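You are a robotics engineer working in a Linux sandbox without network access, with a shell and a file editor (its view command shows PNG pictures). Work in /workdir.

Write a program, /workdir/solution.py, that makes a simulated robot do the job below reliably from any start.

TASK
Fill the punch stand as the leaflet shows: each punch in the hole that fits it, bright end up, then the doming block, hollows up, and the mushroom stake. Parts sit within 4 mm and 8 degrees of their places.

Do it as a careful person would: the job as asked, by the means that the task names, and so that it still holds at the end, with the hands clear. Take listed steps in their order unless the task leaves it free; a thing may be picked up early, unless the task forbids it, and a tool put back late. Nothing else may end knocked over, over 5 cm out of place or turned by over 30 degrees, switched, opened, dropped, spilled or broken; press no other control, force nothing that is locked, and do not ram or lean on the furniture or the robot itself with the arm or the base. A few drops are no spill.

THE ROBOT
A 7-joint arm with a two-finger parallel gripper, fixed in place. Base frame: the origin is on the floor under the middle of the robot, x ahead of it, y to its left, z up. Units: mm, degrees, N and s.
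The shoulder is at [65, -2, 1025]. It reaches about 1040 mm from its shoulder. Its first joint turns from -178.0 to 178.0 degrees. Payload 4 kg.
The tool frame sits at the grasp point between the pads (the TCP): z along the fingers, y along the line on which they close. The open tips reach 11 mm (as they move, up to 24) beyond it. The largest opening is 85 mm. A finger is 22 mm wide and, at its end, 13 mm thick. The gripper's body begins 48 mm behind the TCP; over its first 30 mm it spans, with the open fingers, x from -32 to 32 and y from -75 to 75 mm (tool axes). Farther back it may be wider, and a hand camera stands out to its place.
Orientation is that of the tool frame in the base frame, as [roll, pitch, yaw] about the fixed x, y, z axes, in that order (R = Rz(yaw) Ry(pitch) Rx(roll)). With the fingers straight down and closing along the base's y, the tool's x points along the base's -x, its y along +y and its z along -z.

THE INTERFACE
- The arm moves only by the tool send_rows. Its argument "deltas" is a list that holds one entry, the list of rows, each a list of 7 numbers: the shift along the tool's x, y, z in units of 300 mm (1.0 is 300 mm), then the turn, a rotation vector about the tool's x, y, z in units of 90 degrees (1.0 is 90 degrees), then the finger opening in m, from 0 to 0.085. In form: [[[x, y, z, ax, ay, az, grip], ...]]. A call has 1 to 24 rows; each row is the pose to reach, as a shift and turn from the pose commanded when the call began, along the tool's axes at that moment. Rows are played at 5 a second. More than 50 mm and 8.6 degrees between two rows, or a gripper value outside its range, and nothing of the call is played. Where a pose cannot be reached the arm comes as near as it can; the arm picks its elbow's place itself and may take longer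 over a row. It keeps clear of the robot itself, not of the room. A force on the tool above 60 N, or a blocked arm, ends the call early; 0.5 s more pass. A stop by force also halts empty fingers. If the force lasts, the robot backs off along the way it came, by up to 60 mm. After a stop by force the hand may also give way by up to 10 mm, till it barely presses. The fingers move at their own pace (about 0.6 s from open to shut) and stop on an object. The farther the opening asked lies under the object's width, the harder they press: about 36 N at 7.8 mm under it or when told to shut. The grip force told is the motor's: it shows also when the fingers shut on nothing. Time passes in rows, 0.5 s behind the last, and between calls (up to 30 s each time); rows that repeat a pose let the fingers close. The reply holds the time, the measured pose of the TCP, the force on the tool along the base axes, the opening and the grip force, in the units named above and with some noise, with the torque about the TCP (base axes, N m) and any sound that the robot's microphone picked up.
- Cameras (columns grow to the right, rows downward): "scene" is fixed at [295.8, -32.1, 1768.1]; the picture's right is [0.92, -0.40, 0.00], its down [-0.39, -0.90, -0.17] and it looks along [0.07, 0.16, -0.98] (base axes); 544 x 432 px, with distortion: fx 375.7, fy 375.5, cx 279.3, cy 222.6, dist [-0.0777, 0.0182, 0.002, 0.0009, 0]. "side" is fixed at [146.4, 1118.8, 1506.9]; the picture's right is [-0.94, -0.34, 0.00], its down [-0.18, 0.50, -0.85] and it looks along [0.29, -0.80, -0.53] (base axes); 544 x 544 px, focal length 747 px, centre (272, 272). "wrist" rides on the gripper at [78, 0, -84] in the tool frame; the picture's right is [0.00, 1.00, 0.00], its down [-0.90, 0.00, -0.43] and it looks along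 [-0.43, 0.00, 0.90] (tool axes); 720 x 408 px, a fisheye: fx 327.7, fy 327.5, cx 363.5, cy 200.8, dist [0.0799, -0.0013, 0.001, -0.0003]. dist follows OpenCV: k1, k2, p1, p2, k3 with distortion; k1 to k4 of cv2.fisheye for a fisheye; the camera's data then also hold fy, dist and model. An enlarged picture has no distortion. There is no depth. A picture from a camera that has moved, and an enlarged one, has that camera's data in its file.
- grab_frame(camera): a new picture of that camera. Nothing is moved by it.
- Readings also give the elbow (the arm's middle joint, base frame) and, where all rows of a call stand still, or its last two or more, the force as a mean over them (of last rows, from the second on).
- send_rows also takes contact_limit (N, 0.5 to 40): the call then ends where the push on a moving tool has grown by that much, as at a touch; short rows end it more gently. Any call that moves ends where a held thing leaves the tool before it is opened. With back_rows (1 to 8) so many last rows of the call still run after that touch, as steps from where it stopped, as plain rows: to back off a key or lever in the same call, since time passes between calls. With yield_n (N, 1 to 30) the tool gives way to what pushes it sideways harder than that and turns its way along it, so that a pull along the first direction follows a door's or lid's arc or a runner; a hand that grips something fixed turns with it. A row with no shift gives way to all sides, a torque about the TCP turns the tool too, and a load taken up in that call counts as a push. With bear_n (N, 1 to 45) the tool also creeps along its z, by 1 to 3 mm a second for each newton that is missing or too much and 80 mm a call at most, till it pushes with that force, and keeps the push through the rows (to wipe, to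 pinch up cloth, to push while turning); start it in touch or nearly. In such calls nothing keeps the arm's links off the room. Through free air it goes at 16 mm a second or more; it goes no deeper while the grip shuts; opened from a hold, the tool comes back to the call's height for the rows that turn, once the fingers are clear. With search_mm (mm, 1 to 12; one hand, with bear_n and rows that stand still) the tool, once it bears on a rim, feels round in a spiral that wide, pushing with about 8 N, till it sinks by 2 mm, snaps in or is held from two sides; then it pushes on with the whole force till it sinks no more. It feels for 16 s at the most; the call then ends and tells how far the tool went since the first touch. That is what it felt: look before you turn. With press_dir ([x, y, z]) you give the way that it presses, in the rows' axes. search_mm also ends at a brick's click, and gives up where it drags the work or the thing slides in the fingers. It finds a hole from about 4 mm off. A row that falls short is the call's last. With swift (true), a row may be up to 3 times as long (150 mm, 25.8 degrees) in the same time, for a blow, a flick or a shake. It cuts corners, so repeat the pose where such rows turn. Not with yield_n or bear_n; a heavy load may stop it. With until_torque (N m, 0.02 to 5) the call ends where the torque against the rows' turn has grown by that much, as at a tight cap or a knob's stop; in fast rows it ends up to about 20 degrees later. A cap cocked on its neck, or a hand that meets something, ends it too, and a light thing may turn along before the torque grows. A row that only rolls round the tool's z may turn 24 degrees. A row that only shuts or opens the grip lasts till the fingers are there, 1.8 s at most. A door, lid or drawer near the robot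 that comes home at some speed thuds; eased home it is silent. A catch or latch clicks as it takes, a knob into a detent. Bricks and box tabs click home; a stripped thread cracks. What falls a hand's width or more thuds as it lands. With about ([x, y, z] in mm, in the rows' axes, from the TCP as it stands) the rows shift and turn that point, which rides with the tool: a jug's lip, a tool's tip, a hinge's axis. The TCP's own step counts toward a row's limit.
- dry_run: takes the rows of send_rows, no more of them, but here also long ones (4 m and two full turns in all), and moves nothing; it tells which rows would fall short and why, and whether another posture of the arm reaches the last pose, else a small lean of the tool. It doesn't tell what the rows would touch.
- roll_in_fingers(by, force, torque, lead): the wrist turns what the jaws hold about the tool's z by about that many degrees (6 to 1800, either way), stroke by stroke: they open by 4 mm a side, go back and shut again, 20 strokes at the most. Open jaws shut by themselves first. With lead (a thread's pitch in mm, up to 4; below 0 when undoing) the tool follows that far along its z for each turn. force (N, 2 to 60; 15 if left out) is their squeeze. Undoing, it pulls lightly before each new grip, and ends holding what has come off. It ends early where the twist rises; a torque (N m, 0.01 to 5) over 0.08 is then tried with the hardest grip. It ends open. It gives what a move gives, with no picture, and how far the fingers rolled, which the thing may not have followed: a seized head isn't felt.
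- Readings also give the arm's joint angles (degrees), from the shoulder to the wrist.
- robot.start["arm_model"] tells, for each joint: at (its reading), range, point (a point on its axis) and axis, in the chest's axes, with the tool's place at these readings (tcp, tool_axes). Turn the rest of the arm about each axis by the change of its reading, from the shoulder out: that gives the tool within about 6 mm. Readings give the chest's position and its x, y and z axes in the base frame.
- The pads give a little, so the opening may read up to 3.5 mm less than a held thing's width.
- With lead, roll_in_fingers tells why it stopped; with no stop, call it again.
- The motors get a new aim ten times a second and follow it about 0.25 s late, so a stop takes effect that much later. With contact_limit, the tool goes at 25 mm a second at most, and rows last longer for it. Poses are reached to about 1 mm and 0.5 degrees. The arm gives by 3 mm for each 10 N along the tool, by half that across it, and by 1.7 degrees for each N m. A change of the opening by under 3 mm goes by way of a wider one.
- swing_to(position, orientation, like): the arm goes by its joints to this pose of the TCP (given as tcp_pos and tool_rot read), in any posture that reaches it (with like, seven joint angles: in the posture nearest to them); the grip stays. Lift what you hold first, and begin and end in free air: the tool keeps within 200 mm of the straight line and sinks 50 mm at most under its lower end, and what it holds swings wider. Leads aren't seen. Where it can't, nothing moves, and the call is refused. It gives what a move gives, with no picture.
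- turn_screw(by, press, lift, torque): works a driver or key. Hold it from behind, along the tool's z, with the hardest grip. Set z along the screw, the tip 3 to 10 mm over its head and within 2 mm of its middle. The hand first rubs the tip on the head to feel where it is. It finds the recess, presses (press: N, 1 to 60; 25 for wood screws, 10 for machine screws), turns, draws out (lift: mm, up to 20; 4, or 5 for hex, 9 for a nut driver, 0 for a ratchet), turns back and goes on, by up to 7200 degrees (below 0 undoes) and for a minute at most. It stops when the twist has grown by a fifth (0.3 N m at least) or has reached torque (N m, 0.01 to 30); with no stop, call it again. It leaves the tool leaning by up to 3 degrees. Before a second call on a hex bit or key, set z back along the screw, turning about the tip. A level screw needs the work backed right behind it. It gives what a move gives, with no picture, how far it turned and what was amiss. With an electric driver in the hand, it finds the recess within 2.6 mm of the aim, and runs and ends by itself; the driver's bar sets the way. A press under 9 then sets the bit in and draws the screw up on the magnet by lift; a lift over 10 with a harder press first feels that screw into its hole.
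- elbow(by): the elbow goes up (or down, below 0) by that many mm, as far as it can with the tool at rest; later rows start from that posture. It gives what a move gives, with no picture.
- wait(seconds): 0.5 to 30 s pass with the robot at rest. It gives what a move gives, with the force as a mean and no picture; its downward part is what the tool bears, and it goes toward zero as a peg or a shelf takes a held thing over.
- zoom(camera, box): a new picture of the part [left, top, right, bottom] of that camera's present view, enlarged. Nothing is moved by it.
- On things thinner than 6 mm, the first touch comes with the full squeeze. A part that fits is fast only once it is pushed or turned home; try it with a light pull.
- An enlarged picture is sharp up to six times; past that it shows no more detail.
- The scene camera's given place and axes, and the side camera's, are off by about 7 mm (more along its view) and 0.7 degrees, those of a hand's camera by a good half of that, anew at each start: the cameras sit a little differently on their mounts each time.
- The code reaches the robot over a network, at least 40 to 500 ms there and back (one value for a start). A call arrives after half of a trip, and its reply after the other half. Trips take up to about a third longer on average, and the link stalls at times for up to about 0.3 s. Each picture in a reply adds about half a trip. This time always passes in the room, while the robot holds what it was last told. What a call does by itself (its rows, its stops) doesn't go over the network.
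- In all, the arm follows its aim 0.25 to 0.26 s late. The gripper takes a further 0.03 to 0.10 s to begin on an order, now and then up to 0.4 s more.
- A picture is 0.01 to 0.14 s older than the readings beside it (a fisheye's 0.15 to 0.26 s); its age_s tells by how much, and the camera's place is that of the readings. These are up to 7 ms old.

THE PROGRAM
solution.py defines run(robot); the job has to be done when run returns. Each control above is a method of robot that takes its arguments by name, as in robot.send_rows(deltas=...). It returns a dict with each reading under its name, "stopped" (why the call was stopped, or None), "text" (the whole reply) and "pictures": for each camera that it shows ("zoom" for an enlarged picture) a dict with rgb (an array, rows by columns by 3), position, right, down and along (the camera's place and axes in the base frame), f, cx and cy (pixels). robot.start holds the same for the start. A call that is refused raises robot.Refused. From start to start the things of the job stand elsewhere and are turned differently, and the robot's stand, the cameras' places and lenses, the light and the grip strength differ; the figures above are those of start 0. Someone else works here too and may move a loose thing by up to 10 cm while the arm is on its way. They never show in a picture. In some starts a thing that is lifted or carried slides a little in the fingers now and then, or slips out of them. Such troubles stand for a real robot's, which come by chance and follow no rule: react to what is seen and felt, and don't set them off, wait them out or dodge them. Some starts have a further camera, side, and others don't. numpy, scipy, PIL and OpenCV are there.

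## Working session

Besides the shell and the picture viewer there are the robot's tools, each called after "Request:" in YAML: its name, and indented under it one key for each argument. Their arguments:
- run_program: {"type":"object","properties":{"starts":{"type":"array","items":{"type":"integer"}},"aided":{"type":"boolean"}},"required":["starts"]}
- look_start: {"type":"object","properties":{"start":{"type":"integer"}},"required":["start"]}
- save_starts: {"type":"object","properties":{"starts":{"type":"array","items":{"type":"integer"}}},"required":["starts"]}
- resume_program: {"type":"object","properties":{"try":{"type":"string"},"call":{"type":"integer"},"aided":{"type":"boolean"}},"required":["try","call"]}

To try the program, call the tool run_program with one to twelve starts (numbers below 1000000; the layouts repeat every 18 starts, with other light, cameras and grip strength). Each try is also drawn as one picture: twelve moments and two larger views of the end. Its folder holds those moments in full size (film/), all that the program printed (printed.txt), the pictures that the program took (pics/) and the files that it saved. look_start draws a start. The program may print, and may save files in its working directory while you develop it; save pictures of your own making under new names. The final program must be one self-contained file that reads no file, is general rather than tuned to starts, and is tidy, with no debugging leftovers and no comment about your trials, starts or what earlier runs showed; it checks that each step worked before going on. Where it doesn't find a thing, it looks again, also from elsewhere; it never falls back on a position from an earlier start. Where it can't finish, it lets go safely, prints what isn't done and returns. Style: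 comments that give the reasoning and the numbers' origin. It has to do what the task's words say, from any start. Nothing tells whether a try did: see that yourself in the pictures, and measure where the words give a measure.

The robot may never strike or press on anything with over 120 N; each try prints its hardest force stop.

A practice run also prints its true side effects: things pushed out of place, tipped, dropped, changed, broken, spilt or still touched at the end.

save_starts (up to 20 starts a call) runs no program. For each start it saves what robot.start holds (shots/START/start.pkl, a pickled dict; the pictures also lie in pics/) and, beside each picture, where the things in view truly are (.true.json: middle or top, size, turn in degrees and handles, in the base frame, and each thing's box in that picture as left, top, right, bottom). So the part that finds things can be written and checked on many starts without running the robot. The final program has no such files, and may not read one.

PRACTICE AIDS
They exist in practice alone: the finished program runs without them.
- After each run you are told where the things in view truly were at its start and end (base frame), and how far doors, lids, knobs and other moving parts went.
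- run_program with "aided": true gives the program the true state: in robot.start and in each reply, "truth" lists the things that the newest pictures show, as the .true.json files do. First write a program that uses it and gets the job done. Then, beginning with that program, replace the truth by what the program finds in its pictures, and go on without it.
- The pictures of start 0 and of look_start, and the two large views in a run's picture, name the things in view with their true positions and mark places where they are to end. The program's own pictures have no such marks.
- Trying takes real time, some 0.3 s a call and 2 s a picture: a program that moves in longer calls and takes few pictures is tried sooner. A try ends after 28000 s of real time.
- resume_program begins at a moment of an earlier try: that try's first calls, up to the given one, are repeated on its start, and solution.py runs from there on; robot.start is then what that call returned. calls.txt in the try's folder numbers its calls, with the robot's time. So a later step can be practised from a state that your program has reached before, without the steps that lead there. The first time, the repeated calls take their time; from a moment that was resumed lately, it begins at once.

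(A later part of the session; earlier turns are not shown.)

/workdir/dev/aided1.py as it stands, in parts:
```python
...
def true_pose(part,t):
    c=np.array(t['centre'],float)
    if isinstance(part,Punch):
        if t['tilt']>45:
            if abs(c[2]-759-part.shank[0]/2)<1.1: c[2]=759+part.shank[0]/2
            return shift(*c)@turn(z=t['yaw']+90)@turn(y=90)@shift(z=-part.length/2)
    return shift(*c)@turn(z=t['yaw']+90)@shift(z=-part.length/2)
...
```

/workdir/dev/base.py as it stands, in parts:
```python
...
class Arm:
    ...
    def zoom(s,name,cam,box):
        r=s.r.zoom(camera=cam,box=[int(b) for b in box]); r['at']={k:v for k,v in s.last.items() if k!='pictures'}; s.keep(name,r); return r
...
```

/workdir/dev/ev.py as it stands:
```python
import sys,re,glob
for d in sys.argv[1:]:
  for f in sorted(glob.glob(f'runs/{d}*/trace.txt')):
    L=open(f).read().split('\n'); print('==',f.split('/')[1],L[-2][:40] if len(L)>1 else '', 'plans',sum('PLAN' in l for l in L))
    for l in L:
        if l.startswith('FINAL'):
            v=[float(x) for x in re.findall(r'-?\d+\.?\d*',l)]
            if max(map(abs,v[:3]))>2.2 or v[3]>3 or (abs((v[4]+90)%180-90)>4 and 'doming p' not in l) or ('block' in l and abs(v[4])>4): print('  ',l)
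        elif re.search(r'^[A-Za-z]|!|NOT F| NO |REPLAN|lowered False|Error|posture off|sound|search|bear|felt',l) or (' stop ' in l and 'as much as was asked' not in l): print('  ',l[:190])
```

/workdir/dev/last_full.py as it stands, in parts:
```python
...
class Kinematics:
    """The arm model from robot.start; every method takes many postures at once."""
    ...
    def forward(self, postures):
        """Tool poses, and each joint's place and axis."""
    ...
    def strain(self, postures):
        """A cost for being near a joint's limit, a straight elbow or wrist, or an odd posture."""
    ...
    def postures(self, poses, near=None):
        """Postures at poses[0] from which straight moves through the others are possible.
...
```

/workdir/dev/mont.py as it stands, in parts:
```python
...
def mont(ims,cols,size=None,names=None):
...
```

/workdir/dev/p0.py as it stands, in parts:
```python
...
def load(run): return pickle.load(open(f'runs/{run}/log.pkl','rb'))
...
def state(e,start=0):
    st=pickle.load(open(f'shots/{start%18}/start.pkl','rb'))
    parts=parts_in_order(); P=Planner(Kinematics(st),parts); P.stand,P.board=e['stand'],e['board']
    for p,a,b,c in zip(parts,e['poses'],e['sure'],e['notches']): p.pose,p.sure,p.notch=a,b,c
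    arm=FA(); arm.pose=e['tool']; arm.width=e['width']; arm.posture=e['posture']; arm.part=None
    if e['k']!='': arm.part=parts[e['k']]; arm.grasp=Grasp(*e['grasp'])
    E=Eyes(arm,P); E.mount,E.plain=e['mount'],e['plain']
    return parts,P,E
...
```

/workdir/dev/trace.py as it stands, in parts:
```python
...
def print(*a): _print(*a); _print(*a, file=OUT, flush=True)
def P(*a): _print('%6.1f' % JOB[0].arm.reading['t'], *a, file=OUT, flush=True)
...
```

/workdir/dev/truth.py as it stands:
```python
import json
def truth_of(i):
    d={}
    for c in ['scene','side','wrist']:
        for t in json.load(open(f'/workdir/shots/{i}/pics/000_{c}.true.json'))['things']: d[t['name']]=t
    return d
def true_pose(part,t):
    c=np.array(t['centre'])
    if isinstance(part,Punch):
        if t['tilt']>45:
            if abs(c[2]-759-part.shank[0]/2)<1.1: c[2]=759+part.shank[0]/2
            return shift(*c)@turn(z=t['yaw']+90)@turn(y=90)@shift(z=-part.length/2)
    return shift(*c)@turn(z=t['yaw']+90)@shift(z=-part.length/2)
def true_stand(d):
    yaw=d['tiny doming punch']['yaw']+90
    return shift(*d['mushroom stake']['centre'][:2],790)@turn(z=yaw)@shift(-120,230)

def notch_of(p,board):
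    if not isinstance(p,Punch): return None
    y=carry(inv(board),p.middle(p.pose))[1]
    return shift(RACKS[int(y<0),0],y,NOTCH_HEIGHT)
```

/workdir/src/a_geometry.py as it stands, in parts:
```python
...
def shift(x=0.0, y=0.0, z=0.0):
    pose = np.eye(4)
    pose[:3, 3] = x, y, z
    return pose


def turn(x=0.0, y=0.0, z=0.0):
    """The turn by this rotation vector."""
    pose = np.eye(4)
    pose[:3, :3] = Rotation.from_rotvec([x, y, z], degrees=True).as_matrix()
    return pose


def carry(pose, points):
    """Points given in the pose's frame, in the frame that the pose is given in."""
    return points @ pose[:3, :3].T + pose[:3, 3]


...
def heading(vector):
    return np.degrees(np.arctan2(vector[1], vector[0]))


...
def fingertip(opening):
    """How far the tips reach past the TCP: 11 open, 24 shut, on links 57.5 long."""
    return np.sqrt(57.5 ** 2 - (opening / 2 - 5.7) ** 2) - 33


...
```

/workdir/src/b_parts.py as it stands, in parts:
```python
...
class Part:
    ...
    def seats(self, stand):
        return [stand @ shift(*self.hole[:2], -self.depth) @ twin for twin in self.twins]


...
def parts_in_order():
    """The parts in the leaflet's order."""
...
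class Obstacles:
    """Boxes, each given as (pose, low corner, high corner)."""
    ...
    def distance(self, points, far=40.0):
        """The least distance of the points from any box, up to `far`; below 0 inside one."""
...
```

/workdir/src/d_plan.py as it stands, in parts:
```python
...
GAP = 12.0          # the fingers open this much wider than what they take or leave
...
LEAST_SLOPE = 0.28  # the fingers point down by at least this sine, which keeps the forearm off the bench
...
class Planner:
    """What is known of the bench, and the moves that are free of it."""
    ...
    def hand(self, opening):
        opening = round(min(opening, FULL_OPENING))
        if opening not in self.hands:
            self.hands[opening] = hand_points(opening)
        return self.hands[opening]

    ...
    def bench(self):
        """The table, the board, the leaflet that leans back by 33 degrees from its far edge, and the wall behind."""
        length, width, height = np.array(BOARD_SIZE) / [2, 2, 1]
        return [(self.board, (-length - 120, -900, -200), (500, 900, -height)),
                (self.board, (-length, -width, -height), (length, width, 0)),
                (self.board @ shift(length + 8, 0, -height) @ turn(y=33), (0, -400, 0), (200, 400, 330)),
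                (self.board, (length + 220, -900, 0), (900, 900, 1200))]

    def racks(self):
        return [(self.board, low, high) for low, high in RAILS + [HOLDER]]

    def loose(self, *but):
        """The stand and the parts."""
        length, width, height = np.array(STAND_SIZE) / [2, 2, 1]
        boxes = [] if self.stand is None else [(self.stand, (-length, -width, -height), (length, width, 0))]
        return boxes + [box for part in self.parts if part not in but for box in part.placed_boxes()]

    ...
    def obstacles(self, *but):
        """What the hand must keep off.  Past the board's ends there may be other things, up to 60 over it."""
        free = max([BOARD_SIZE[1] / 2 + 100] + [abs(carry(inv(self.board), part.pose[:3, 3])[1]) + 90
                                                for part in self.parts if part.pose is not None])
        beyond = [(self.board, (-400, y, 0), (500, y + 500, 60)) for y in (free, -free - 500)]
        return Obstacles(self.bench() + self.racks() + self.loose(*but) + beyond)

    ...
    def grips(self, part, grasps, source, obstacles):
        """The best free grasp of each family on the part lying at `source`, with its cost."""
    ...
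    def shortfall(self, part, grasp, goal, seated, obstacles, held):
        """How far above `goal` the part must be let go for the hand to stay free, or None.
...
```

```bash
cd /workdir; python3 dev/ev.py 011 | grep -v 'no free way' | cut -c1-200; grep -n -m1 -B12 -A3 'no free way' runs/011_start58/trace.txt | cut -c1-220
```

```text
== 011_start49 1600.7 end, cpu 432 plans 13
             doming block [(15, 0.48, 46), (12, 0.48, 20)] NOT FOUND
             doming block [(30, 0.54, 53), (30, 0.54, 53)] NOT FOUND
             doming block [(6, 0.46, 2), (2, 0.43, 0)] NOT FOUND
             doming block [(15, 0.48, 35), (15, 0.48, 36)] NOT FOUND
             doming block [(-55, 0.16, 3), (-55, 0.16, 3)] NOT FOUND
             doming block [(-51, 0.09, 1), (-51, 0.09, 1)] NOT FOUND
   1266.0   stop send_rows stopped in row 4: it sank and bears again, or is held from two sides; the commanded pose is now the measured o [393.2, 530.2, 773.0] F [0.1, -0.8, 0.7] ce the first t
   The stand is filled.
== 011_start54  971.8 end, cpu 160 plans 13
    827.8   ! Refusal swing_to swing_to was refused (it found no way there; nothing moved) since 827.8 [430.1, 27.3, 871.2] [ -31.   21.  -47.  144.  -66.  -23. -121.] [ -35.  -13.  -54.  141. 
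    830.2   ! Refusal swing_to swing_to was refused (it found no way there; nothing moved) since 830.2 [449.6, 24.0, 959.2] [ -31.    4.  -48.  142.  -75.  -19. -122.] [ -35.  -13.  -54.  141. 
    831.8   ! Refusal swing_to swing_to was refused (it found no way there; nothing moved) since 831.8 [452.2, 29.0, 1003.4] [ -30.   -4.  -48.  142.  -80.  -19. -121.] [ -35.  -13.  -54.  141.
    831.8   ! Refusal swing_to swing_to was refused (it found no way there; nothing moved) since 831.8 [452.2, 29.0, 1003.4] [ -30.   -4.  -48.  142.  -80.  -19. -121.] [ -33.   -9.  -51.  141.
   The stand is filled.
== 011_start57 1428.5 end, cpu 315 plans 15
    769.3   stop send_rows None [443.8, -273.8, 776.1] F [-0.6, -1.2, 7.4] lbow: [306.6, -148.4, 1335.8] | joints allow a turn about the tool's z of: [80.0, -360.0] | the tool went since the fi
    888.5   stop send_rows stopped in row 4: it sank and bears again, or is held from two sides; the commanded pose is now the measured o [444.2, 380.5, 773.6] F [-0.3, -1.1, 0.1] e the first t
    960.9   ! Refusal swing_to swing_to was refused (it found no way there; nothing moved) since 960.9 [482.0, 118.4, 951.9] [ 26.   7.  11. 135. -65.  -0.  54.] [-12.  14.  12. 125. -65.  37. 
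   1017.8   ! Slip swing_to it slipped out of the fingers since 1016.4 [575.1, -243.9, 911.1] [-41.  38.   4.  90. -47.  55. -58.] [-41.  38.   3.  90. -47.  55. -59.] [575.2817692966057, -244.
   slim planisher: it slipped out of the fingers
   slim planisher: the arm cannot take it anywhere from where it is
   slim planisher: the arm cannot take it anywhere from where it is
   slim planisher: the arm cannot take it anywhere from where it is
   slim planisher: the arm cannot take it anywhere from where it is
   1253.3   ! Slip swing_to it slipped out of the fingers since 1251.2 [348.8, 333.2, 831.6] [  54.   32.    7.  108.   -7.   38. -146.] [  53.   32.    7.  107.   -7.   38. -147.] [348.5143515
   doming block: it slipped out of the fingers
   slim planisher: the arm cannot take it anywhere from where it is
   slim planisher: the arm cannot take it anywhere from where it is
   Not in place: slim planisher
   FINAL slim planisher [  83.5 -307.6  -58.1] tilt 90 yaw -134
== 011_start58  454.1 end, cpu 94 plans 11
   Not in place: tiny doming punch, small doming punch, medium doming punch, big doming punch, narrow liner, wide liner, slim planisher, broad planisher, doming block, mushroom stake
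   FINAL medium doming punch [-66.8 350.2 -42.8] tilt 90 yaw 0
   FINAL big doming punch [ -84.9 -148.5  -43.6] tilt 90 yaw 180
   FINAL narrow liner [-32.5 187.9 -43.5] tilt 90 yaw 180
   FINAL wide liner [ -24.6 -223.6  -43.9] tilt 90 yaw 0
   FINAL slim planisher [ -27.7 -265.2  -44.3] tilt 90 yaw 0
   FINAL broad planisher [-24.8 305.5 -45.7] tilt 90 yaw 0
   FINAL doming block [228.2 233.  -34.7] tilt 0 yaw 162
   FINAL mushroom stake [ 170.1 -175.5  -14.9] tilt 0 yaw 0
== 011_start61  999.0 end, cpu 142 plans 15
    531.1   stop send_rows None [543.4, -224.1, 774.0] F [-2.3, -5.7, 5.8] [363.6, -90.6, 1301.6] | joints allow a turn about the tool's z of: [60.0, -360.0] | the tool went since the first tou
    650.1   stop send_rows None [543.3, -177.9, 774.0] F [-1.9, 0.1, 10.5]  [354.9, -81.9, 1313.7] | joints allow a turn about the tool's z of: [60.0, -360.0] | the tool went since the first to
    715.0   confirm #49 NO 0.67 19 [ 0.  -0.9 -0.7] [ 0.2 -0.7  0. ] err [-1.2 -0.1  0. ] tilt 0 yaw -90.0
   The stand is filled.
== 011_start62  998.1 end, cpu 143 plans 15
    743.5   ! Slip swing_to it slipped out of the fingers since 742.1 [587.7, 333.5, 911.9] [ 48.  40.  -5. 110. 108.  46.  33.] [ 48.  40.  -5. 111. 108.  46.  33.] [587.7145466432496, 333.691
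   broad planisher: it slipped out of the fingers
   The stand is filled.
27- 322.9   stop send_rows stopped in row 10: the force on the tool changed by as much as was asked; the commanded pose now lies on the r [345.1, -25.0, 774.2] F [0.2, 0.3, 0.8] 
28- 322.9   lowered True short 0.0 left [-0.8  0.6  0.8] F [0.2, 0.3, 0.8]
29- 346.8 recognise #20 [352.1 -25.7 769.8] 6 fits 0 s
30-          small doming [(139, 0.91, 121), (139, 0.91, 122)] at [351.8 -24.3 765.5] board [ -51.2 -327.    21.2] axis [ 1.  0. -0.] sure True err [-0.2  0.7  0.5] tilt 90 yaw -90.0
31- 346.8 PLAN small doming punch seat (0, 68, False, False) tip [ 8.9 38.2] cost 0.4 short 2.0 [  5.  35.  13. 107.  -5.  60.  10.] [  5.  69. -17.  67. -37.  91. 138.] 1 s
32- 357.6   confirm #22 ok 0.91 65 [-0.1 -0.6 -0.1] [ 0.  -0.2 -0. ] err [-0.2  0.7  0.5] tilt 90 yaw -90.0
33- 369.2   lifted w 12.9 of 13 [ 0.6  0.  -1.1] [ 0. -0.  0.]
34- 384.9   grasp #23 1 q0 0.90 q1 0.90 best 0.90 [ 0.3 -0.  -0.2] [ 0.  -0.2  0.1] w 12.9 err [0.3 0.  0.1] tilt -> err [ 0.3  0.  -0.2] tilt 0 yaw 38.0
35- 384.9   stand ok 0.84 145 [ 0.6 -1.3 -0. ]
36- 394.5   lowered True short 0.0 left [-0.2 -0.3 -0.2] F [1.8, -1.7, 5.5]
37- 401.3   confirm #24 ok 0.95 53 [ 0.1  0.4 -0.1] [0.  0.1 0. ] err [ 0.8 -0.1 -0.1] tilt 0 yaw 38.0
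38- 401.3 PLAN medium doming punch REST (0, 90, False, 26) tip [16. 37.] cost 0.3 short 0.0 [ 63.  66. -10.  35.  10.  80. -68.] [ 63.  67.  -9.  38.   9.  75. 112.] 1 s
39:medium doming punch: there is no free way for the arm
40-medium doming punch: there is no free way for the arm
41- 409.8 PLAN big doming punch REST (20, 90, False, 28, 'spare') tip [13. 39.] cost 0.2 short 0.0 [ 28.  28.  -9. 122.  29.  46. 121.] [ 24.  32. -10. 126.  36.  40. -64.] 2 s
42-big doming punch: there is no free way for the arm
```

```bash
cd /workdir && export OMP_NUM_THREADS=1 OPENBLAS_NUM_THREADS=1 && python3 - <<'E'
exec(open('dev/p0.py').read())
L=load('011_start58'); e=L[24]; parts,P,E=state(e,58)
now=e['posture']; print(now, e['tool'][:3,3], e['tool'][:3,2]*100)
ob=P.obstacles(); poses,places,_=P.arm.forward(now[None]); print(places[0])
el,wr=places[:,3],places[:,5]
print('links',[ob.distance(x,200) for x in (el,(el+wr)/2,wr)], norm(places[:,6,:2]-P.arm.points[0,:2]))
print('hand',ob.distance(carry(poses[0],P.hand(25))), P.board[:3,3])
for k,(pose,lo,hi) in enumerate(P.bench()+P.racks()+P.loose()):
    d=Obstacles([(pose,lo,hi)]).distance(wr,200)
    if d<100: print(k,d)
E
sed -n '/PLAN slim/,$p' runs/011_start57/trace.txt | cut -c1-260 | head -40; grep -B3 -A4 'stop send_rows None' runs/011_start61/trace.txt | cut -c1-400
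```

```text
[  2.9  74.3 -16.3  56.  -34.1  97.8 136.5] [476.5 290.  833.1] [-71.   59.6 -37.5]
[[  59.8    0.   896.4]
 [  60.1   -5.3 1024.8]
 [ 262.6   -1.4 1081.8]
 [ 464.2   15.  1140.4]
 [ 617.8   77.6 1014. ]
 [ 696.3  106.4  948.9]
 [ 577.3  206.   886.4]]
links [200, np.float64(184.7249100658329), np.float64(35.01524989625881)] 556.9660284434559
hand 16.05779433272903 [401.7 303.  744.8]
2 35.01524989625881
 839.8 PLAN slim planisher REST (0, 90, False, 30) tip [13. 41.] cost 0.0 short 0.0 [-26.  34.   5. 104.  -2.  42.  32.] [ 44.  46.  -1.  85.   1.  48. 135.] 3 s
 854.4   confirm #55 ok 0.98 121 [ 0.5  0.7 -0. ] [-0.2 -0.3  0. ] err [-0.9 -0.1 -0.4] tilt 90 yaw -90.0
 862.5   lifted w 16.0 of 16 [0.2 0.  0.2] [-0. -0. -0.]
 875.9   grasp #56 1 q0 0.90 q1 0.90 best 0.90 [-0.6  0.4 -0.6] [ 0.1 -0.3  0.1] w 15.6 err [0.6 0.  0.6] tilt -> err [-0.1 -0.4 -0.1] tilt 90 yaw 90.0
 878.7   stop send_rows stopped in row 10: the force on the tool changed by as much as was asked; the commanded pose now lies on the r [444.6, 377.3, 777.9] F [-0.4, 0.3, 0.2] 
 888.5   stop send_rows stopped in row 4: it sank and bears again, or is held from two sides; the commanded pose is now the measured o [444.2, 380.5, 773.6] F [-0.3, -1.1, 0.1] e the first touch: [-0.7, 3.1, -4.2] | chest position: [-0.1, -0.4, 1024.8] | chest
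 888.5   lowered True short 0.0 left [-0.3  2.2 -0.8] F [-0.3, -1.1, 0.1]
 902.4 recognise #57 [442.5 377.9 769.6] 14 fits 0 s
          slim planish [(186, 0.87, 117), (186, 0.87, 117)] at [441.8 380.4 762.1] board [-58.4 328.4  17.5] axis [-1.  0. -0.] sure True err [-0.2  0.4  0.1] tilt 90 yaw 90.0
 902.4 PLAN slim planisher REST (0, 31, True, False) tip [-3.4 25.7] cost 3.8 short 4.0 [ 83.  53.   3. 118. -86. -56.   9.] [-53.  64.   6.  83. -67.  74. 147.] 28 s
 944.2   confirm #59 ok 0.89 98 [-0.1 -0.4  0.1] [ 0.2 -0.2  0. ] err [-0.2  0.4  0.1] tilt 90 yaw 90.0
 954.3   lifted w 16.0 of 16 [0.3 0.  0. ] [0. 0. 0.]
 960.9   ! Refusal swing_to swing_to was refused (it found no way there; nothing moved) since 960.9 [482.0, 118.4, 951.9] [ 26.   7.  11. 135. -65.  -0.  54.] [-12.  14.  12. 125. -65.  37.  92.] [504.34486541245485, -10.930907936970243, 951.533099846673]
 971.7   grasp #60 1 q0 0.92 q1 0.92 best 0.92 [-0.2  0.6  0. ] [ 0.1  0.1 -0.3] w 16.0 err [-0.4 -0.1 -0. ] t -> err [-0.8  0.4  0.1] tilt 90 yaw 135.0
 974.3   lowered True short 4.0 left [0.8 0.3 4.3] F [0.0, -0.8, 0.2]
 988.8 recognise #61 [ 552.5 -267.6  769.6] 26 fits 1 s
          slim planish [(207, 0.96, 121), (207, 0.96, 121)] at [ 553.6 -267.1  747.9] board [  51.1 -319.4    3.4] axis [-0.7 -0.7 -0. ] sure True err [-0.4 -0.1 -0.1] tilt 90 yaw 135.0
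 988.8 PLAN slim planisher REST (0, 60, False, False, 'spare') tip [-3.5 -0.5] cost 6.2 short 0.0 [-42.  47.   4.  88. -44.  53. -59.] [  56.   42.    0.  104. -122.  -29. -106.] 3 s
1007.3   confirm #63 ok 0.94 109 [-0.   0.6 -0.2] [-0.1 -0.5 -0.1] err [-0.4 -0.1 -0.1] tilt 90 yaw 135.0
1016.4   lifted w 15.9 of 16 [-0.9 -0.  -1. ] [ 0.  -0.3 -0. ]
1017.8   ! Slip swing_to it slipped out of the fingers since 1016.4 [575.1, -243.9, 911.1] [-41.  38.   4.  90. -47.  55. -58.] [-41.  38.   3.  90. -47.  55. -59.] [575.2817692966057, -244.0494212623919, 910.7639839447038]
slim planisher: it slipped out of the fingers
1039.8 recognise #64 [ 557.9 -267.6  769.6] 50 fits 3 s
          slim planish [(199, 0.9, 115), (199, 0.9, 114)] at [ 559.  -270.5  747.6] board [  56.5 -322.8    3. ] axis [-0.7 -0.7 -0. ] sure True err [-1.  -0.5 -0.4] tilt 90 yaw 136.0
slim planisher: the arm cannot take it anywhere from where it is
1039.8 PLAN broad planisher REST (0, 90, False, 30) tip [13. 41.] cost 0.0 short 0.0 [ 44.  40.   7.  92.  -1.  53. -38.] [ 42.  40.   9.  99.  -8.  41. 151.] 2 s
1060.4   confirm #66 ok 0.94 132 [0.3 0.5 0.4] [-0.  -0.3  0.1] err [-0.6 -0.   0.8] tilt 90 yaw -90.0
1071.6   lifted w 22.4 of 22 [ 0.2  0.  -1. ] [-0.   0.2 -0. ]
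1088.0   grasp #67 1 q0 0.87 q1 0.87 best 0.87 [ 0.   0.5 -0.3] [-0.  -0.5  0.2] w 22.0 err [ 0.9  0.2 -0.3] t -> err [ 0.8 -0.4 -0.5] tilt 90 yaw 90.0
1095.0   lowered True short 0.0 left [-0.   1.1  0.7] F [-0.6, 0.5, 2.7]
1110.3 recognise #68 [440.3 282.9 769.6] 26 fits 1 s
          broad planis [(221, 0.89, 134), (221, 0.89, 134)] at [439.9 284.4 762.5] board [-60.6 232.5  17.9] axis [-1.  0. -0.] sure True err [-0.1  0.4 -0.5] tilt 90 yaw 90.0
1110.3 PLAN broad planisher seat (0, 24, True, False) tip [-2.  26.5] cost 2.5 short 6.0 [ 92.  62.  12. 134. 104.  58. 161.] [-46.  32. -55. 133.  89.  25.  98.] 1 s
1123.9   confirm #70 ok 0.87 106 [-0.3 -0.2 -0.1] [ 0.2 -0.3  0. ] err [-0.1  0.4 -0.5] tilt 90 yaw 90.0
1135.0   lifted w 22.2 of 22 [ 1.   0.  -0.6] [0.  0.2 0. ]
1148.9   grasp #71 1 q0 0.91 q1 0.91 best 0.91 [-0.3  0.3  0.4] [ 0.1 -0.9 -0.2] w 22.2 err [-0.  -0.5  0.4] t -> err [-0.5 -0.8  0.5] tilt 1 yaw -90.0
1148.9   stand ok 0.84 107 [0.1 0.  0. ]
1156.6   lowered True short 6.0 left [ 1.1 -0.4  4.6] F [2.2, 0.5, -1.3]
1162.4   confirm #72 ok 0.89 83 [ 0.4 -0.3  0.1] [0.1 0.1 0. ] err [-1.4 -0.1 -0.4] tilt 0 yaw -90.0
1185.2 recognise #73 [476.5  52.2 814.6] 144 fits 3 s
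 495.7   lifted w 12.6 of 13 [-0.1  0.  -0.6] [-0.  -0.2 -0. ]
 511.2   grasp #36 1 q0 0.94 q1 0.94 best 0.94 [-0.2 -0.9 -0.3] [-0.3  0.3 -0.2] w 12.6 err [-0.1 -0.4 -0.1] t -> err [-0.2  0.4 -0.4] tilt 89 yaw 90.0
 513.9   stop send_rows stopped in row 10: the force on the tool changed by as much as was asked; the commanded pose now lies on the r [545.7, -227.2, 778.0] F [-0.3, 0.6, 0.6] 
 531.1   stop send_rows None [543.4, -224.1, 774.0] F [-2.3, -5.7, 5.8] [363.6, -90.6, 1301.6] | joints allow a turn about the tool's z of: [60.0, -360.0] | the tool went since the first touch: [-2.2, 3.2, -4.0] | chest position: [-0.3, -0.1, 1024.9] | chest axes: [[1.0, 0.0, 0.0001], [0.0, 1.0, 0.0001], [-0.0001, -0.0001, 1.0]]
 531.1   lowered True short 0.0 left [-1.6  3.7 -0.2] F [-2.3, -5.7, 5.8]
 545.7 recognise #37 [ 540.9 -226.9  769.5] 14 fits 0 s
          wide liner [(203, 0.92, 126), (203, 0.92, 126)] at [ 538.8 -224.5  765.8] board [ -64.  -325.8   21.3] axis [-1. -0.  0.] sure True err [-0.2 -0.5  0.8] tilt 90 yaw 90.0
 545.7 PLAN wide liner seat (0, 40, False, False) tip [ 1.6 33.1] cost 0.3 short 4.0 [ -62.   45.  -16.  135. -136.   41.   10.] [ 12.  33. -17. 126. -57. -29.  38.] 1 s
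--
 614.6   lifted w 16.3 of 16 [-0.7  0.  -1. ] [ 0.  -0.1  0. ]
 629.2   grasp #44 1 q0 0.89 q1 0.89 best 0.89 [-0.3 -0.9  0. ] [-0.3  0.5 -0.2] w 16.2 err [ 0.5 -0.6 -0.8] t -> err [ 0.2  0.2 -0.8] tilt 90 yaw 90.0
 633.0   stop send_rows stopped in row 10: the force on the tool changed by as much as was asked; the commanded pose now lies on the r [546.5, -179.2, 777.9] F [-1.3, 0.6, 0.1] 
 650.1   stop send_rows None [543.3, -177.9, 774.0] F [-1.9, 0.1, 10.5]  [354.9, -81.9, 1313.7] | joints allow a turn about the tool's z of: [60.0, -360.0] | the tool went since the first touch: [-3.5, 1.2, -3.7] | chest position: [-0.4, 0.1, 1024.9] | chest axes: [[1.0, 0.0, 0.0002], [0.0, 1.0, -0.0001], [-0.0002, 0.0001, 1.0]]
 650.1   lowered True short 0.0 left [-2.4  0.7 -0.3] F [-1.9, 0.1, 10.5]
 665.0 recognise #45 [ 543.2 -177.5  769.5] 14 fits 0 s
          slim planish [(190, 0.88, 119), (187, 0.87, 118)] at [ 540.5 -178.2  761.7] board [ -62.1 -279.5   17.2] axis [-1. -0. -0.] sure True err [-0.5 -0.2 -0.3] tilt 90 yaw 91.0
 665.0 PLAN slim planisher seat (0, 40, False, False) tip [ 1.6 27.1] cost 1.3 short 10.0 [ -72.   55.  -41.  141.   10.  -42. -133.] [-11.  37. -36. 130. -52. -37.  45.] 1 s
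```

```bash
cd /workdir && grep -v 'lifted\|stand ok\|confirm.*ok' runs/011_start49/trace.txt | head -50 | cut -c1-200
```

```text
  67.8 bench [427.  202.6 789.7] mount [-2.  -1.   5.6] [0.  0.1 0.2] q [0.44, 0.9, 0.26, 0.23, 0.89, 0.91, 0.83, 0.92, 0.8, 0.8] board [ 24.8  -0.1 -45. ] [-0.  -0.   0.2]
  87.7 recognise #7 [396.7 -52.7 764.7] 256 fits 19 s
          small doming [(109, 0.81, 107), (108, 0.8, 106)] at [ 388.4 -125.9  764.9] board [ -64.5 -328.2   20.2] axis [-1.  0.  0.] sure True err [-0.6  0.1 -0.1] tilt 90 yaw 90.0
          big doming p [(110, 0.74, 113), (110, 0.74, 113)] at [388.8 -30.3 768.4] board [ -63.8 -232.6   23.7] axis [-1. -0. -0.] sure True err [-0.2  0.7 -0.6] tilt 90 yaw 90.0
          wide liner [(193, 0.84, 125), (191, 0.84, 124)] at [401.9  19.7 765.4] board [ -50.5 -182.6   20.7] axis [ 1. -0.  0.] sure True err [-0.1  0.7  0.4] tilt 90 yaw -90.0
          slim planish [(207, 0.91, 124), (207, 0.91, 124)] at [399.3 -76.7 761.9] board [ -53.4 -279.    17.2] axis [ 1. -0.  0.] sure True err [-0.7  0.3 -0.1] tilt 90 yaw -90.0
 120.4 recognise #9 [396.7 457.3 764.7] 132 fits 15 s
          tiny doming  [(111, 0.82, 106), (111, 0.82, 106)] at [403.2 384.3 763.7] board [-48. 182.  19.] axis [ 1. -0. -0.] sure True err [ 0.2  0.3 -0.3] tilt 90 yaw -90.0
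          medium domin [(118, 0.8, 117), (117, 0.8, 117)] at [407.3 528.1 766.6] board [-43.3 325.8  21.9] axis [ 1. -0.  0.] sure True err [ 0.3  0.1 -0.4] tilt 90 yaw -90.0
          narrow liner [(170, 0.88, 108), (170, 0.88, 108)] at [394.4 481.6 763.2] board [-56.4 279.3  18.5] axis [-1.  0.  0.] sure True err [0.4 0.6 0.2] tilt 90 yaw 90.0
          broad planis [(238, 0.9, 139), (238, 0.9, 139)] at [401.9 433.2 763.6] board [-49.  230.9  19. ] axis [ 1.  0. -0.] sure True err [-0.1  0.2  0.6] tilt 90 yaw -90.0
 147.2 recognise #11 [562.9 -22.6 769.7] 154 fits 22 s
          mushroom sta [(81, 0.75, 77), (80, 0.75, 77)] at [546.8 -27.4 790.3] board [  94.2 -230.2   45.6] axis [-0. -0.  1.] sure True err [-0.2  0.6 -0.7] tilt 0 yaw -90.0
 188.0 recognise #13 [461.8 574.4 769.7] 112 fits 12 s
 220.2 recognise #15 [518.8 619.4 769.7] 112 fits 12 s
 252.1 recognise #17 [ 154.9 -121.6  769.7] 112 fits 11 s
 285.1 recognise #19 [160.  277.  769.7] 112 fits 12 s
 307.4 recognise #21 [673.  247.  769.7] 112 fits 10 s
 334.4 recognise #23 [552.1 112.8 769.7] 112 fits 20 s
 370.0 recognise #25 [362.7 -67.8 769.7] 112 fits 14 s
 393.9 recognise #27 [ 553.3 -247.2  769.7] 80 fits 11 s
 421.8 recognise #29 [362.1 112.2 769.7] 118 fits 19 s
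 460.6 recognise #31 [ 363.3 -247.8  769.7] 112 fits 12 s
 486.6 recognise #33 [551.4 292.8 769.7] 112 fits 19 s
 525.1 recognise #35 [212.4  21.7 769.7] 112 fits 15 s
 554.0 recognise #37 [361.4 292.2 769.7] 118 fits 19 s
 603.1 recognise #39 [ 213.  -158.3  769.7] 112 fits 12 s
 626.7 recognise #41 [550.8 472.8 769.7] 112 fits 13 s
          doming block [(44, 0.87, 40), (44, 0.87, 40)] at [419.6 434.6 743.5] board [-31.3 232.2  -1.2] axis [ 0. -1.  0.] sure False err [ -39.4 -164.4    0.5] tilt 0 yaw 5.0
 647.4 recognise #43 [419.6 434.6 743.5] 114 fits 10 s
          doming block [(15, 0.48, 46), (12, 0.48, 20)] NOT FOUND
 672.4 recognise #45 [419.6 434.6 743.5] 98 fits 9 s
          doming block [(30, 0.54, 53), (30, 0.54, 53)] NOT FOUND
 690.4 recognise #47 [360.8 472.2 769.7] 10 fits 0 s
          doming block [(39, 0.81, 29), (38, 0.82, 28)] at [423.3 432.4 733.5] board [-27.6 230.  -11.2] axis [ 0. -1.  0.] sure False err [ -35.7 -166.6   -9.5] tilt 0 yaw 5.0
 707.6 recognise #49 [423.3 432.4 733.5] 98 fits 9 s
          doming block [(6, 0.46, 2), (2, 0.43, 0)] NOT FOUND
 734.9 recognise #51 [423.3 432.4 733.5] 98 fits 11 s
          doming block [(15, 0.48, 35), (15, 0.48, 36)] NOT FOUND
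 772.9 recognise #53 [211.1 381.7 769.7] 112 fits 15 s
          doming block [(-55, 0.16, 3), (-55, 0.16, 3)] NOT FOUND
 796.8 recognise #55 [210.5 561.7 769.7] 112 fits 13 s
          doming block [(-51, 0.09, 1), (-51, 0.09, 1)] NOT FOUND
 821.4 recognise #57 [360.2 652.2 769.7] 112 fits 12 s
          doming block [(199, 0.8, 186), (199, 0.8, 186)] at [459.6 599.3 742.6] board [  9.2 396.8  -2.1] axis [0. 0. 1.] sure True err [ 0.6  0.3 -0.4] tilt 0 yaw 5.0
 821.4 PLAN tiny doming punch seat (0, 72, False, False) tip [ 9.6 34.5] cost 0.6 short 6.0 [ 42.  51.   5.  70. -16.  74. -32.] [  74.   62.    8.   90.   60.   78. -151.] 1 s
 863.9   grasp #60 1 q0 0.93 q1 0.93 best 0.93 [ 0.7 -0.6  0.6] [-0.1 -0.3 -0.3] w 9.5 err [ 0.1 -0.5  0.2] t -> err [-0.9 -0.5 -0.3] tilt 0 yaw -118.0
 870.5   lowered True short 4.0 left [-0.4 -0.7  3.2] F [-0.5, -0.6, -0.6]
 876.4 PLAN small doming punch seat (0, 72, True, False) tip [ 9.6 34.5] cost 1.4 short 6.0 [-82.  53. -84. 138.  84.  49. -58.] [-25.  75. -43.  77. -20.  75. -53.] 0 s
 912.4   grasp #63 1 q0 0.88 q1 0.88 best 0.88 [-0.7 -0.6 -0.2] [-0.   0.2 -0.1] w 12.7 err [0.2 0.9 0.2] tilt -> err [-0.3  0.6 -0.5] tilt 0 yaw 19.0
```

```bash
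cd /workdir && ls v pics runs/002_start11/pics runs/003_start11/pics 2>/dev/null | tr '\n' ' ' | cut -c1-1500; echo; python3 - <<'E'
import json,glob
exec(open('dev/truth.py').read())
for i in range(18):
    d=truth_of(i); l=d.get('leaflet'); b=d.get('green work board')
    if l: print(i,l['centre'],l.get('size'),l['yaw'],l['tilt'],b and b['centre'],b and b['yaw'], d['doming block']['centre'])
print(d.keys())
E
```

```text
pics:  runs/002_start11/pics: 000_scene.json 000_scene.png 000_side.json 000_side.png 000_wrist.json 000_wrist.png 001_zoom.json 001_zoom.png 002_zoom.json 002_zoom.png 003_zoom.json 003_zoom.png 004_zoom.json 004_zoom.png 005_zoom.json 005_zoom.png 006_zoom.json 006_zoom.png 007_zoom.json 007_zoom.png 008_zoom.json 008_zoom.png 009_zoom.json 009_zoom.png  runs/003_start11/pics: 000_scene.json 000_scene.png 000_side.json 000_side.png 000_wrist.json 000_wrist.png 002_zoom.json 002_zoom.png 003_zoom.json 003_zoom.png 004_wrist.json 004_wrist.png 007_zoom.json 007_zoom.png 008_zoom.json 008_zoom.png 010_zoom.json 010_zoom.png 011_zoom.json 011_zoom.png 014_zoom.json 014_zoom.png 015_zoom.json 015_zoom.png 017_zoom.json 017_zoom.png 018_zoom.json 018_zoom.png 022_zoom.json 022_zoom.png 023_wrist.json 023_wrist.png  v: a.png b.png b0.png b8.png k2.txt k6.txt r18.txt r22.txt scene0.png scene1.png scene2.png side0.png side1.png side2.png 

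4 [717.0, 336.0, 863.0] [420.0, 193.0, 265.0] -93.0 0 [402.0, 302.0, 749.0] -90.0 [555.0, 588.0, 758.0]
14 [810.0, -411.0, 863.0] [420.0, 193.0, 265.0] -139.0 0 [569.0, -212.0, 749.0] -135.0 [609.0, -337.0, 758.0]
15 [810.0, 15.0, 863.0] [420.0, 193.0, 265.0] -89.0 0 [502.0, 102.0, 749.0] -90.0 [537.0, 273.0, 758.0]
16 [870.0, 15.0, 863.0] [420.0, 193.0, 265.0] -93.0 0 [552.0, 52.0, 749.0] -90.0 [720.0, 343.0, 758.0]
dict_keys(['medium doming punch', 'narrow liner', 'broad planisher', 'tiny doming punch', 'wide liner', 'big doming punch', 'slim planisher', 'small doming punch', 'doming block', 'mushroom stake', 'punch stand', 'green work board'])
```

```bash
cd /workdir && python3 - <<'E'
import cv2,glob,sys
sys.path.insert(0,'dev'); from mont import mont
fs=sorted(glob.glob('runs/002_start11/pics/*zoom.png'))+sorted(glob.glob('runs/003_start11/pics/*zoom.png'))
cv2.imwrite('v/a.png',mont([cv2.imread(f) for f in fs],6,220,[f.split('/')[1][:3]+f[-13:-9] for f in fs]))
E
```

```text
(no output)
```

View /workdir/v/a.png

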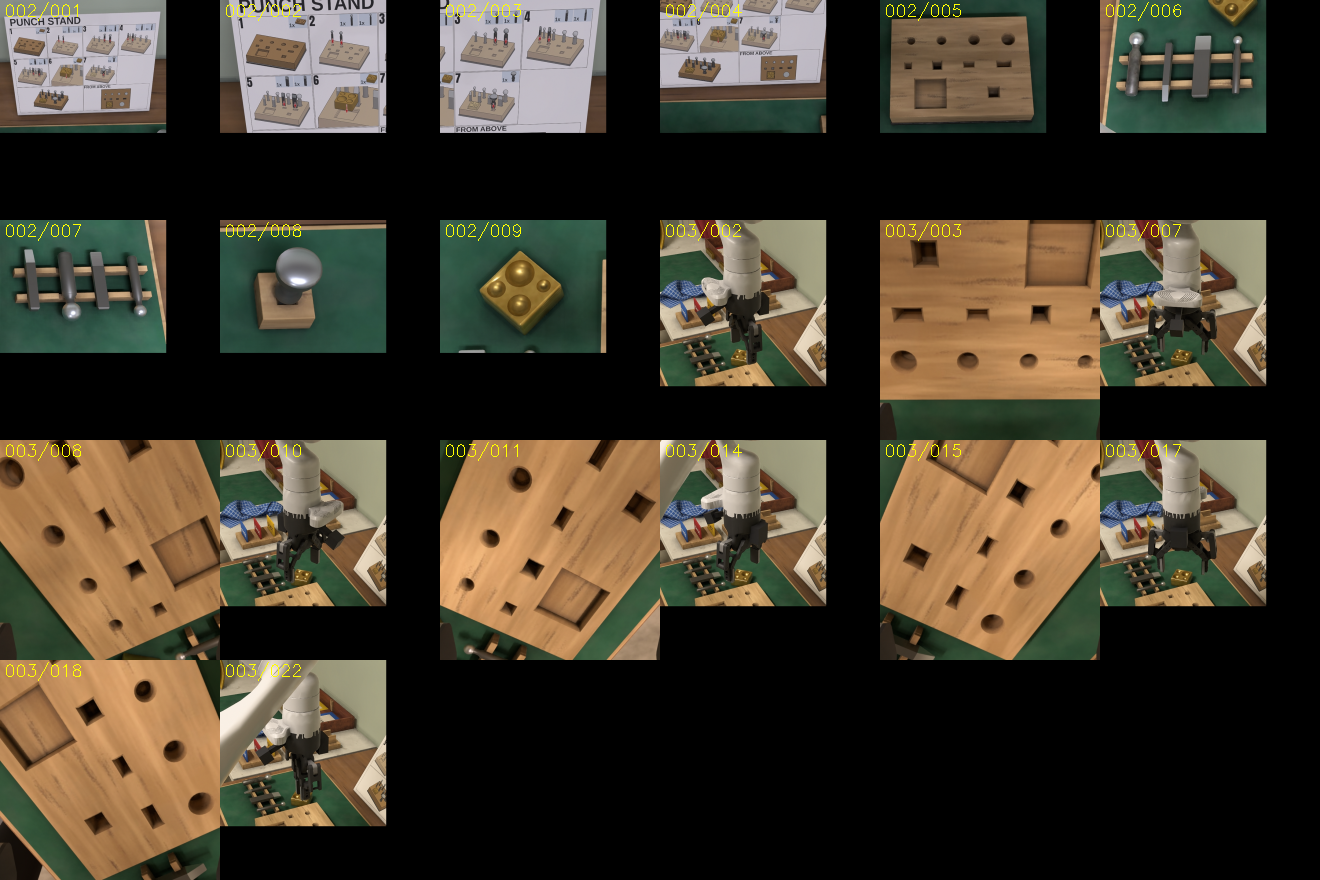

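```bash
cd /workdir && export OMP_NUM_THREADS=1 OPENBLAS_NUM_THREADS=1 && cat > dev/q1.py <<'E'
exec(open('dev/p0.py').read())
L=load('011_start57'); e=L[59]; parts,P,E=state(e,57); p=parts[6]; now=e['posture']
print(P.arm.low,P.arm.high,P.arm.shoulder)
ob=P.obstacles(p); seats=p.seats(P.stand)
# which grasps are feasible at the seat
ok={}
for g in p.grasps:
    if g.family[0]>=180: continue
    for s in seats:
        place=s@g.pose
        if place[2,2]>-LEAST_SLOPE: continue
        az=round(heading(place[:3,2])/90)*90
        key=(g.family[0],g.family[1],g.family[2],az)
        d=ok.setdefault(key,dict(reach=None,free=[]))
        sh=P.shortfall(p,g,s,True,ob,False)
        tip=(inv(turn(z=g.family[0]))@g.pose@shift(z=fingertip(g.width)))[[0,2],3]
        if sh is not None:
            pl=shift(z=sh)@place; way=[shift(z=40)@place,pl,pl@shift(z=-60)]
            if d['reach'] is None or not d['reach']: d['reach']=len(P.arm.postures(way)[0]); d['dist']=[round(norm(carry(w,np.array([0,0,-309.]))-P.arm.shoulder)) for w in way]
            d['free'].append((round(tip[0]),round(tip[1]),sh))
for k,d in sorted(ok.items()):
    if d['free']: print(k,d['reach'],d['dist'],len(d['free']),'max past',max(f[0] for f in d['free']),'min z',min(f[1] for f in d['free']))
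for c,g in P.grips(p,p.grasps,p.pose,ob):
    pick=p.pose@g.pose; way=[pick@shift(z=-60),pick,shift(z=24)@pick]
    if g.family[0]<180 and g.family[1]<50: print('pick',g.family,round(c,1),(inv(turn(z=g.family[0]))@g.pose@shift(z=fingertip(g.width)))[[0,2],3],len(P.arm.postures(way,now)[0]),[P.shortfall(p,g,s,True,ob,False) for s in seats])
E
python3 dev/q1.py
```

```text
[-175. -126. -175.    2. -175. -117. -175.] [175. 126. 175. 145. 175. 117. 175.] [  65.    -1.9 1024.7]
(0, 24, False, 0) 16 [297, 287, 284] 41 max past 6 min z 24
(0, 24, True, 0) 18 [297, 287, 284] 41 max past 6 min z 24
(0, 26, False, 0) 21 [286, 276, 272] 41 max past 6 min z 25
(0, 26, True, 0) 18 [286, 276, 272] 41 max past 6 min z 25
(0, 28, False, 0) 9 [276, 267, 261] 46 max past 6 min z 25
(0, 28, True, 0) 15 [276, 267, 261] 46 max past 6 min z 25
(0, 31, False, 0) 0 [260, 247, 238] 50 max past 7 min z 26
(0, 31, True, 0) 0 [260, 247, 238] 50 max past 7 min z 26
(0, 35, False, 0) 0 [238, 225, 212] 54 max past 7 min z 26
(0, 35, True, 0) 0 [238, 225, 212] 54 max past 7 min z 26
(0, 40, False, 0) 0 [210, 198, 178] 63 max past 8 min z 27
(0, 40, True, 0) 0 [210, 198, 178] 63 max past 8 min z 27
(0, 45, False, 0) 0 [184, 175, 147] 63 max past 8 min z 28
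(0, 45, True, 0) 0 [184, 175, 147] 63 max past 8 min z 28
(0, 50, False, 0) 0 [161, 156, 118] 63 max past 9 min z 28
(0, 50, True, 0) 0 [161, 156, 118] 63 max past 9 min z 28
(0, 55, False, 0) 0 [141, 142, 94] 63 max past 10 min z 29
(0, 55, True, 0) 0 [141, 142, 94] 63 max past 10 min z 29
(0, 60, False, 0) 0 [126, 135, 80] 63 max past 10 min z 30
(0, 60, True, 0) 0 [126, 135, 80] 63 max past 10 min z 30
(0, 64, False, 0) 0 [119, 135, 80] 63 max past 11 min z 30
(0, 64, True, 0) 0 [119, 135, 80] 63 max past 11 min z 30
(0, 68, False, 0) 0 [119, 140, 90] 63 max past 12 min z 30
(0, 68, True, 0) 0 [119, 140, 90] 63 max past 12 min z 30
(0, 72, False, 0) 0 [124, 150, 107] 63 max past 13 min z 30
(0, 72, True, 0) 0 [124, 150, 107] 63 max past 13 min z 30
(90, 24, False, -90) 34 [461, 455, 478] 16 max past 6 min z 30
(90, 24, True, -90) 32 [461, 455, 478] 16 max past 6 min z 30
(90, 26, False, -90) 35 [464, 458, 481] 16 max past 6 min z 33
(90, 26, True, -90) 32 [464, 458, 481] 16 max past 6 min z 33
(90, 28, False, -90) 34 [467, 461, 485] 11 max past 6 min z 33
(90, 28, True, -90) 31 [467, 461, 485] 11 max past 6 min z 33
(90, 31, False, -90) 33 [470, 465, 490] 10 max past 7 min z 36
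(90, 31, False, 90) 32 [448, 442, 464] 1 max past -7 min z 42
(90, 31, True, -90) 30 [470, 465, 490] 10 max past 7 min z 36
(90, 31, True, 90) 32 [448, 442, 464] 1 max past -7 min z 42
(90, 35, False, -90) 32 [477, 472, 498] 3 max past 7 min z 38
(90, 35, True, -90) 31 [477, 472, 498] 3 max past 7 min z 38
pick (0, 45, False, False) 0.9 [ 2.2 31.8] 19 [np.float64(6.0), None]
pick (0, 40, False, False) 1.2 [ 1.6 29.1] 19 [np.float64(8.0), None]
pick (0, 35, False, False) 1.3 [ 1.  28.3] 13 [np.float64(8.0), None]
pick (0, 45, True, False) 1.7 [ 2.2 31.8] 14 [np.float64(6.0), None]
pick (0, 40, True, False) 2.0 [ 1.6 29.1] 13 [np.float64(8.0), None]
pick (0, 35, True, False) 2.1 [ 1.  28.3] 12 [np.float64(8.0), None]
pick (0, 31, False, False) 4.3 [-5.4 37.7] 13 [np.float64(0.0), None]
pick (0, 31, True, False) 4.3 [-3.4 25.7] 9 [np.float64(10.0), None]
```

```bash
cd /workdir && export OMP_NUM_THREADS=1 OPENBLAS_NUM_THREADS=1 && cat > dev/q2.py <<'E'
exec(open('dev/p0.py').read())
L=load('011_start57')
def tip(g): return (inv(turn(z=g.family[0]))@g.pose@shift(z=fingertip(g.width)))[[0,2],3]
for i in (63,66):
    e=L[i]; parts,P,E=state(e,57); p=parts[6]; now=e['posture']; ob=P.obstacles(p)
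    print(i,'lowest',carry(inv(P.board)@p.pose,p.solids[0])[:,2].min(),(inv(P.board)@p.pose)[2,:3]*57.3)
    for c,g in P.grips(p,p.grasps,p.pose,ob)+P.grips(p,p.spare,p.pose,ob): print('   ',g.family,round(c,1),tip(g))
e=L[59]; parts,P,E=state(e,57); p=parts[6]; names='table board leaflet wall r r r r holder stand'.split()
boxes=P.bench()+P.racks()+P.loose(p)
print((inv(P.board)@p.pose)[:3,3],(inv(P.board)@p.pose)[2,:3]*57.3)
for ang in (24,26,28):
  for fl in (False,True):
    rows=[]
    for g in p.grasps:
        if g.family[:3]==(0,ang,fl):
            pts=carry(p.pose@g.pose,P.hand(g.width+GAP)); d=[Obstacles([b]).distance(pts,10) for b in boxes[:9]]
            rows.append((round(min(d),1),tip(g),np.round(d,1)))
    print(ang,fl,*max(rows,key=lambda r:r[0]))
E
python3 dev/q2.py
```

```text
63 lowest -0.5415959315909289 [-57.3   1.7  -0.5]
    (0, 60, False, False) 8.4 [-3.5 -0.5]
    (0, 40, False, False) 9.0 [-6.4  3.1]
    (0, 60, True, False) 9.2 [-3.5 -0.5]
    (0, 40, True, False) 9.8 [-6.4  3.1]
66 lowest -0.7779555938307849 [-57.3   1.4  -0.3]
[-15.9 328.4  17.7] [-57.3  -0.5  -0.3]
24 False -1.1 [-6.  38.5] [-1.1 -0.3 10.  10.   0.6 10.  10.  10.  10. ]
24 True 5.3 [-6.  26.5] [10.  10.  10.  10.   5.3  6.  10.  10.  10. ]
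26 False 1.0 [-5.9 38.8] [ 4.1  1.  10.  10.   1.  10.  10.  10.  10. ]
26 True 5.6 [-5.9 26.8] [10.  10.  10.  10.   5.6  6.3 10.  10.  10. ]
28 False 0.8 [-5.7 39.2] [ 8.5  2.5 10.  10.   0.8 10.  10.  10.  10. ]
28 True 6.0 [-5.7 27.2] [10.  10.  10.  10.   6.   6.6 10.  10.  10. ]
```

```bash
cd /workdir && export OMP_NUM_THREADS=1 OPENBLAS_NUM_THREADS=1 && cat > dev/q3.py <<'E'
exec(open('dev/p0.py').read())
def tip(g): return (inv(turn(z=g.family[0]))@g.pose@shift(z=fingertip(g.width)))[[0,2],3]
i=int(sys.argv[1]); k=int(sys.argv[2])
st=pickle.load(open(f'shots/{i}/start.pkl','rb')); K=Kinematics(st); d=truth_of(i)
parts=parts_in_order(); P=Planner(K,parts); P.stand=true_stand(d); P.board=P.stand@shift(25,0,-45)
for p in parts: p.pose=true_pose(p,d[p.name]); p.notch=notch_of(p,P.board)
for p in parts[:k]: p.pose=p.seats(P.stand)[0]
p=parts[k]; now=np.array(st['joint angles']); ob=P.obstacles(p); seats=p.seats(P.stand)
left=sorted((q for q in parts if q.notch is not None),key=lambda q:q.notch[1,3])
print('layout',i,p.name,'block',carry(inv(P.board),parts[8].pose[:3,3]))
for a,b in zip(left,left[1:]):
    y=(a.notch[1,3]+b.notch[1,3]+(a.shank[1]-b.shank[1])/2)/2
    if b.notch[1,3]-a.notch[1,3]>60: continue
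    for way in (0,180):
        out=[]
        for over in (30,39,48):
            rest=P.board@shift(a.notch[0,3],y,17.6+p.shank[0]/2)@turn(z=way)@p.lying[0]@shift(z=-over)
            leg=P.leg(p,rest,P.grips(p,p.grasps,rest,ob),seats,True,now)
            out.append('-' if leg is None else f'{leg.grasp.family[1:3]} {tip(leg.grasp)} c{leg.grasp.cost:.1f} sh{leg.short:.0f} st{K.strain(np.array([leg.before,leg.over])).round(1)}')
        if set(out)!={'-'}: print(round(y),way,' | '.join(out))
E
(python3 dev/q3.py 3 6; python3 dev/q3.py 3 5; python3 dev/q3.py 3 7) > /tmp/a.txt & (python3 dev/q3.py 13 6; python3 dev/q3.py 0 6; python3 dev/q3.py 4 7) > /tmp/b.txt; wait; cat /tmp/a.txt /tmp/b.txt
```

```text
layout 3 slim planisher block [-154.   282.     0.2]
-304 180 (24, True) [-2.  24.5] c3.0 sh8 st[2.1 0.9] | (28, True) [ 0.3 31.2] c1.9 sh4 st[2.3 1.6] | (24, True) [-0.  34.5] c1.6 sh10 st[2.  0.9]
301 180 (24, False) [-6.  34.5] c3.7 sh0 st[0.  1.1] | (28, False) [-3.7 39.2] c2.7 sh0 st[0.  1.8] | -
layout 3 wide liner block [-154.   282.     0.2]
-304 180 (24, False) [-8.  34.5] c3.1 sh0 st[2.3 0.6] | (24, False) [-8.  40.5] c3.5 sh0 st[2.3 0.6] | (24, True) [-8.  34.5] c3.9 sh0 st[2.2 0.8]
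301 180 (24, False) [-2.  32.5] c0.7 sh2 st[0.  0.7] | (26, False) [-1.9 40.8] c0.9 sh0 st[0.  0.9] | (31, False) [-1.4 41.7] c0.9 sh0 st[0.  1.9]
layout 3 broad planisher block [-154.   282.     0.2]
-304 180 (24, False) [-4.  32.5] c2.2 sh0 st[2.2 1.1] | (24, True) [-0.  30.5] c1.6 sh2 st[2. 1.] | (24, True) [-0.  34.5] c1.4 sh0 st[2. 1.]
204 180 (26, False) [-3.9 32.8] c2.1 sh0 st[2.2 1.5] | (24, True) [-0.  30.5] c1.6 sh2 st[2. 1.] | (26, True) [ 3.1 34.8] c0.9 sh0 st[2.  1.3]
258 180 (24, False) [-4.  32.5] c2.2 sh0 st[0.2 1. ] | (26, False) [-3.9 40.8] c2.4 sh0 st[0.3 1.3] | -
301 180 (24, False) [-4.  32.5] c2.2 sh0 st[0.  1.1] | (26, False) [-3.9 40.8] c2.4 sh0 st[0.  1.3] | -
layout 13 slim planisher block [  7.  397.  -14.8]
-304 0 - | (35, True) [ 4.  30.3] c1.3 sh6 st[2.1 2.4] | (35, True) [ 4.  36.3] c0.9 sh0 st[1.9 2.3]
301 180 (24, False) [-6.  34.5] c3.7 sh0 st[0.  0.4] | (28, True) [ 0.3 31.2] c1.9 sh4 st[0.  0.9] | (31, True) [ 3.6 35.7] c0.9 sh0 st[0.  1.2]
layout 0 slim planisher block [151.  297.    0.2]
300 180 (24, True) [-2.  24.5] c3.0 sh8 st[0.  0.7] | (28, True) [ 0.3 31.2] c1.9 sh4 st[0.  1.1] | (28, True) [ 3.3 35.2] c1.0 sh10 st[0. 1.]
layout 4 broad planisher block [153.  286.    0.2]
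-304 0 (35, False) [ 1.  26.3] c1.1 sh8 st[0.2 2.1] | (35, False) [ 4.  30.3] c0.4 sh4 st[0.1 2. ] | (35, False) [ 4.  36.3] c0.0 sh0 st[0.1 1.9]
204 180 (26, False) [-3.9 32.8] c2.1 sh0 st[0.  0.8] | (24, True) [-0.  30.5] c1.6 sh2 st[0.  0.5] | (26, True) [ 3.1 34.8] c0.9 sh0 st[0.  0.6]
258 180 (26, False) [-3.9 32.8] c2.1 sh0 st[0.  0.8] | (24, True) [-0.  30.5] c1.6 sh2 st[0.  0.5] | (26, True) [ 3.1 34.8] c0.9 sh0 st[0.  0.6]
301 180 (26, False) [-3.9 32.8] c2.1 sh0 st[0.  0.8] | (24, True) [-0.  30.5] c1.6 sh2 st[0.  0.5] | (26, True) [ 3.1 34.8] c0.9 sh0 st[0.  0.6]
```

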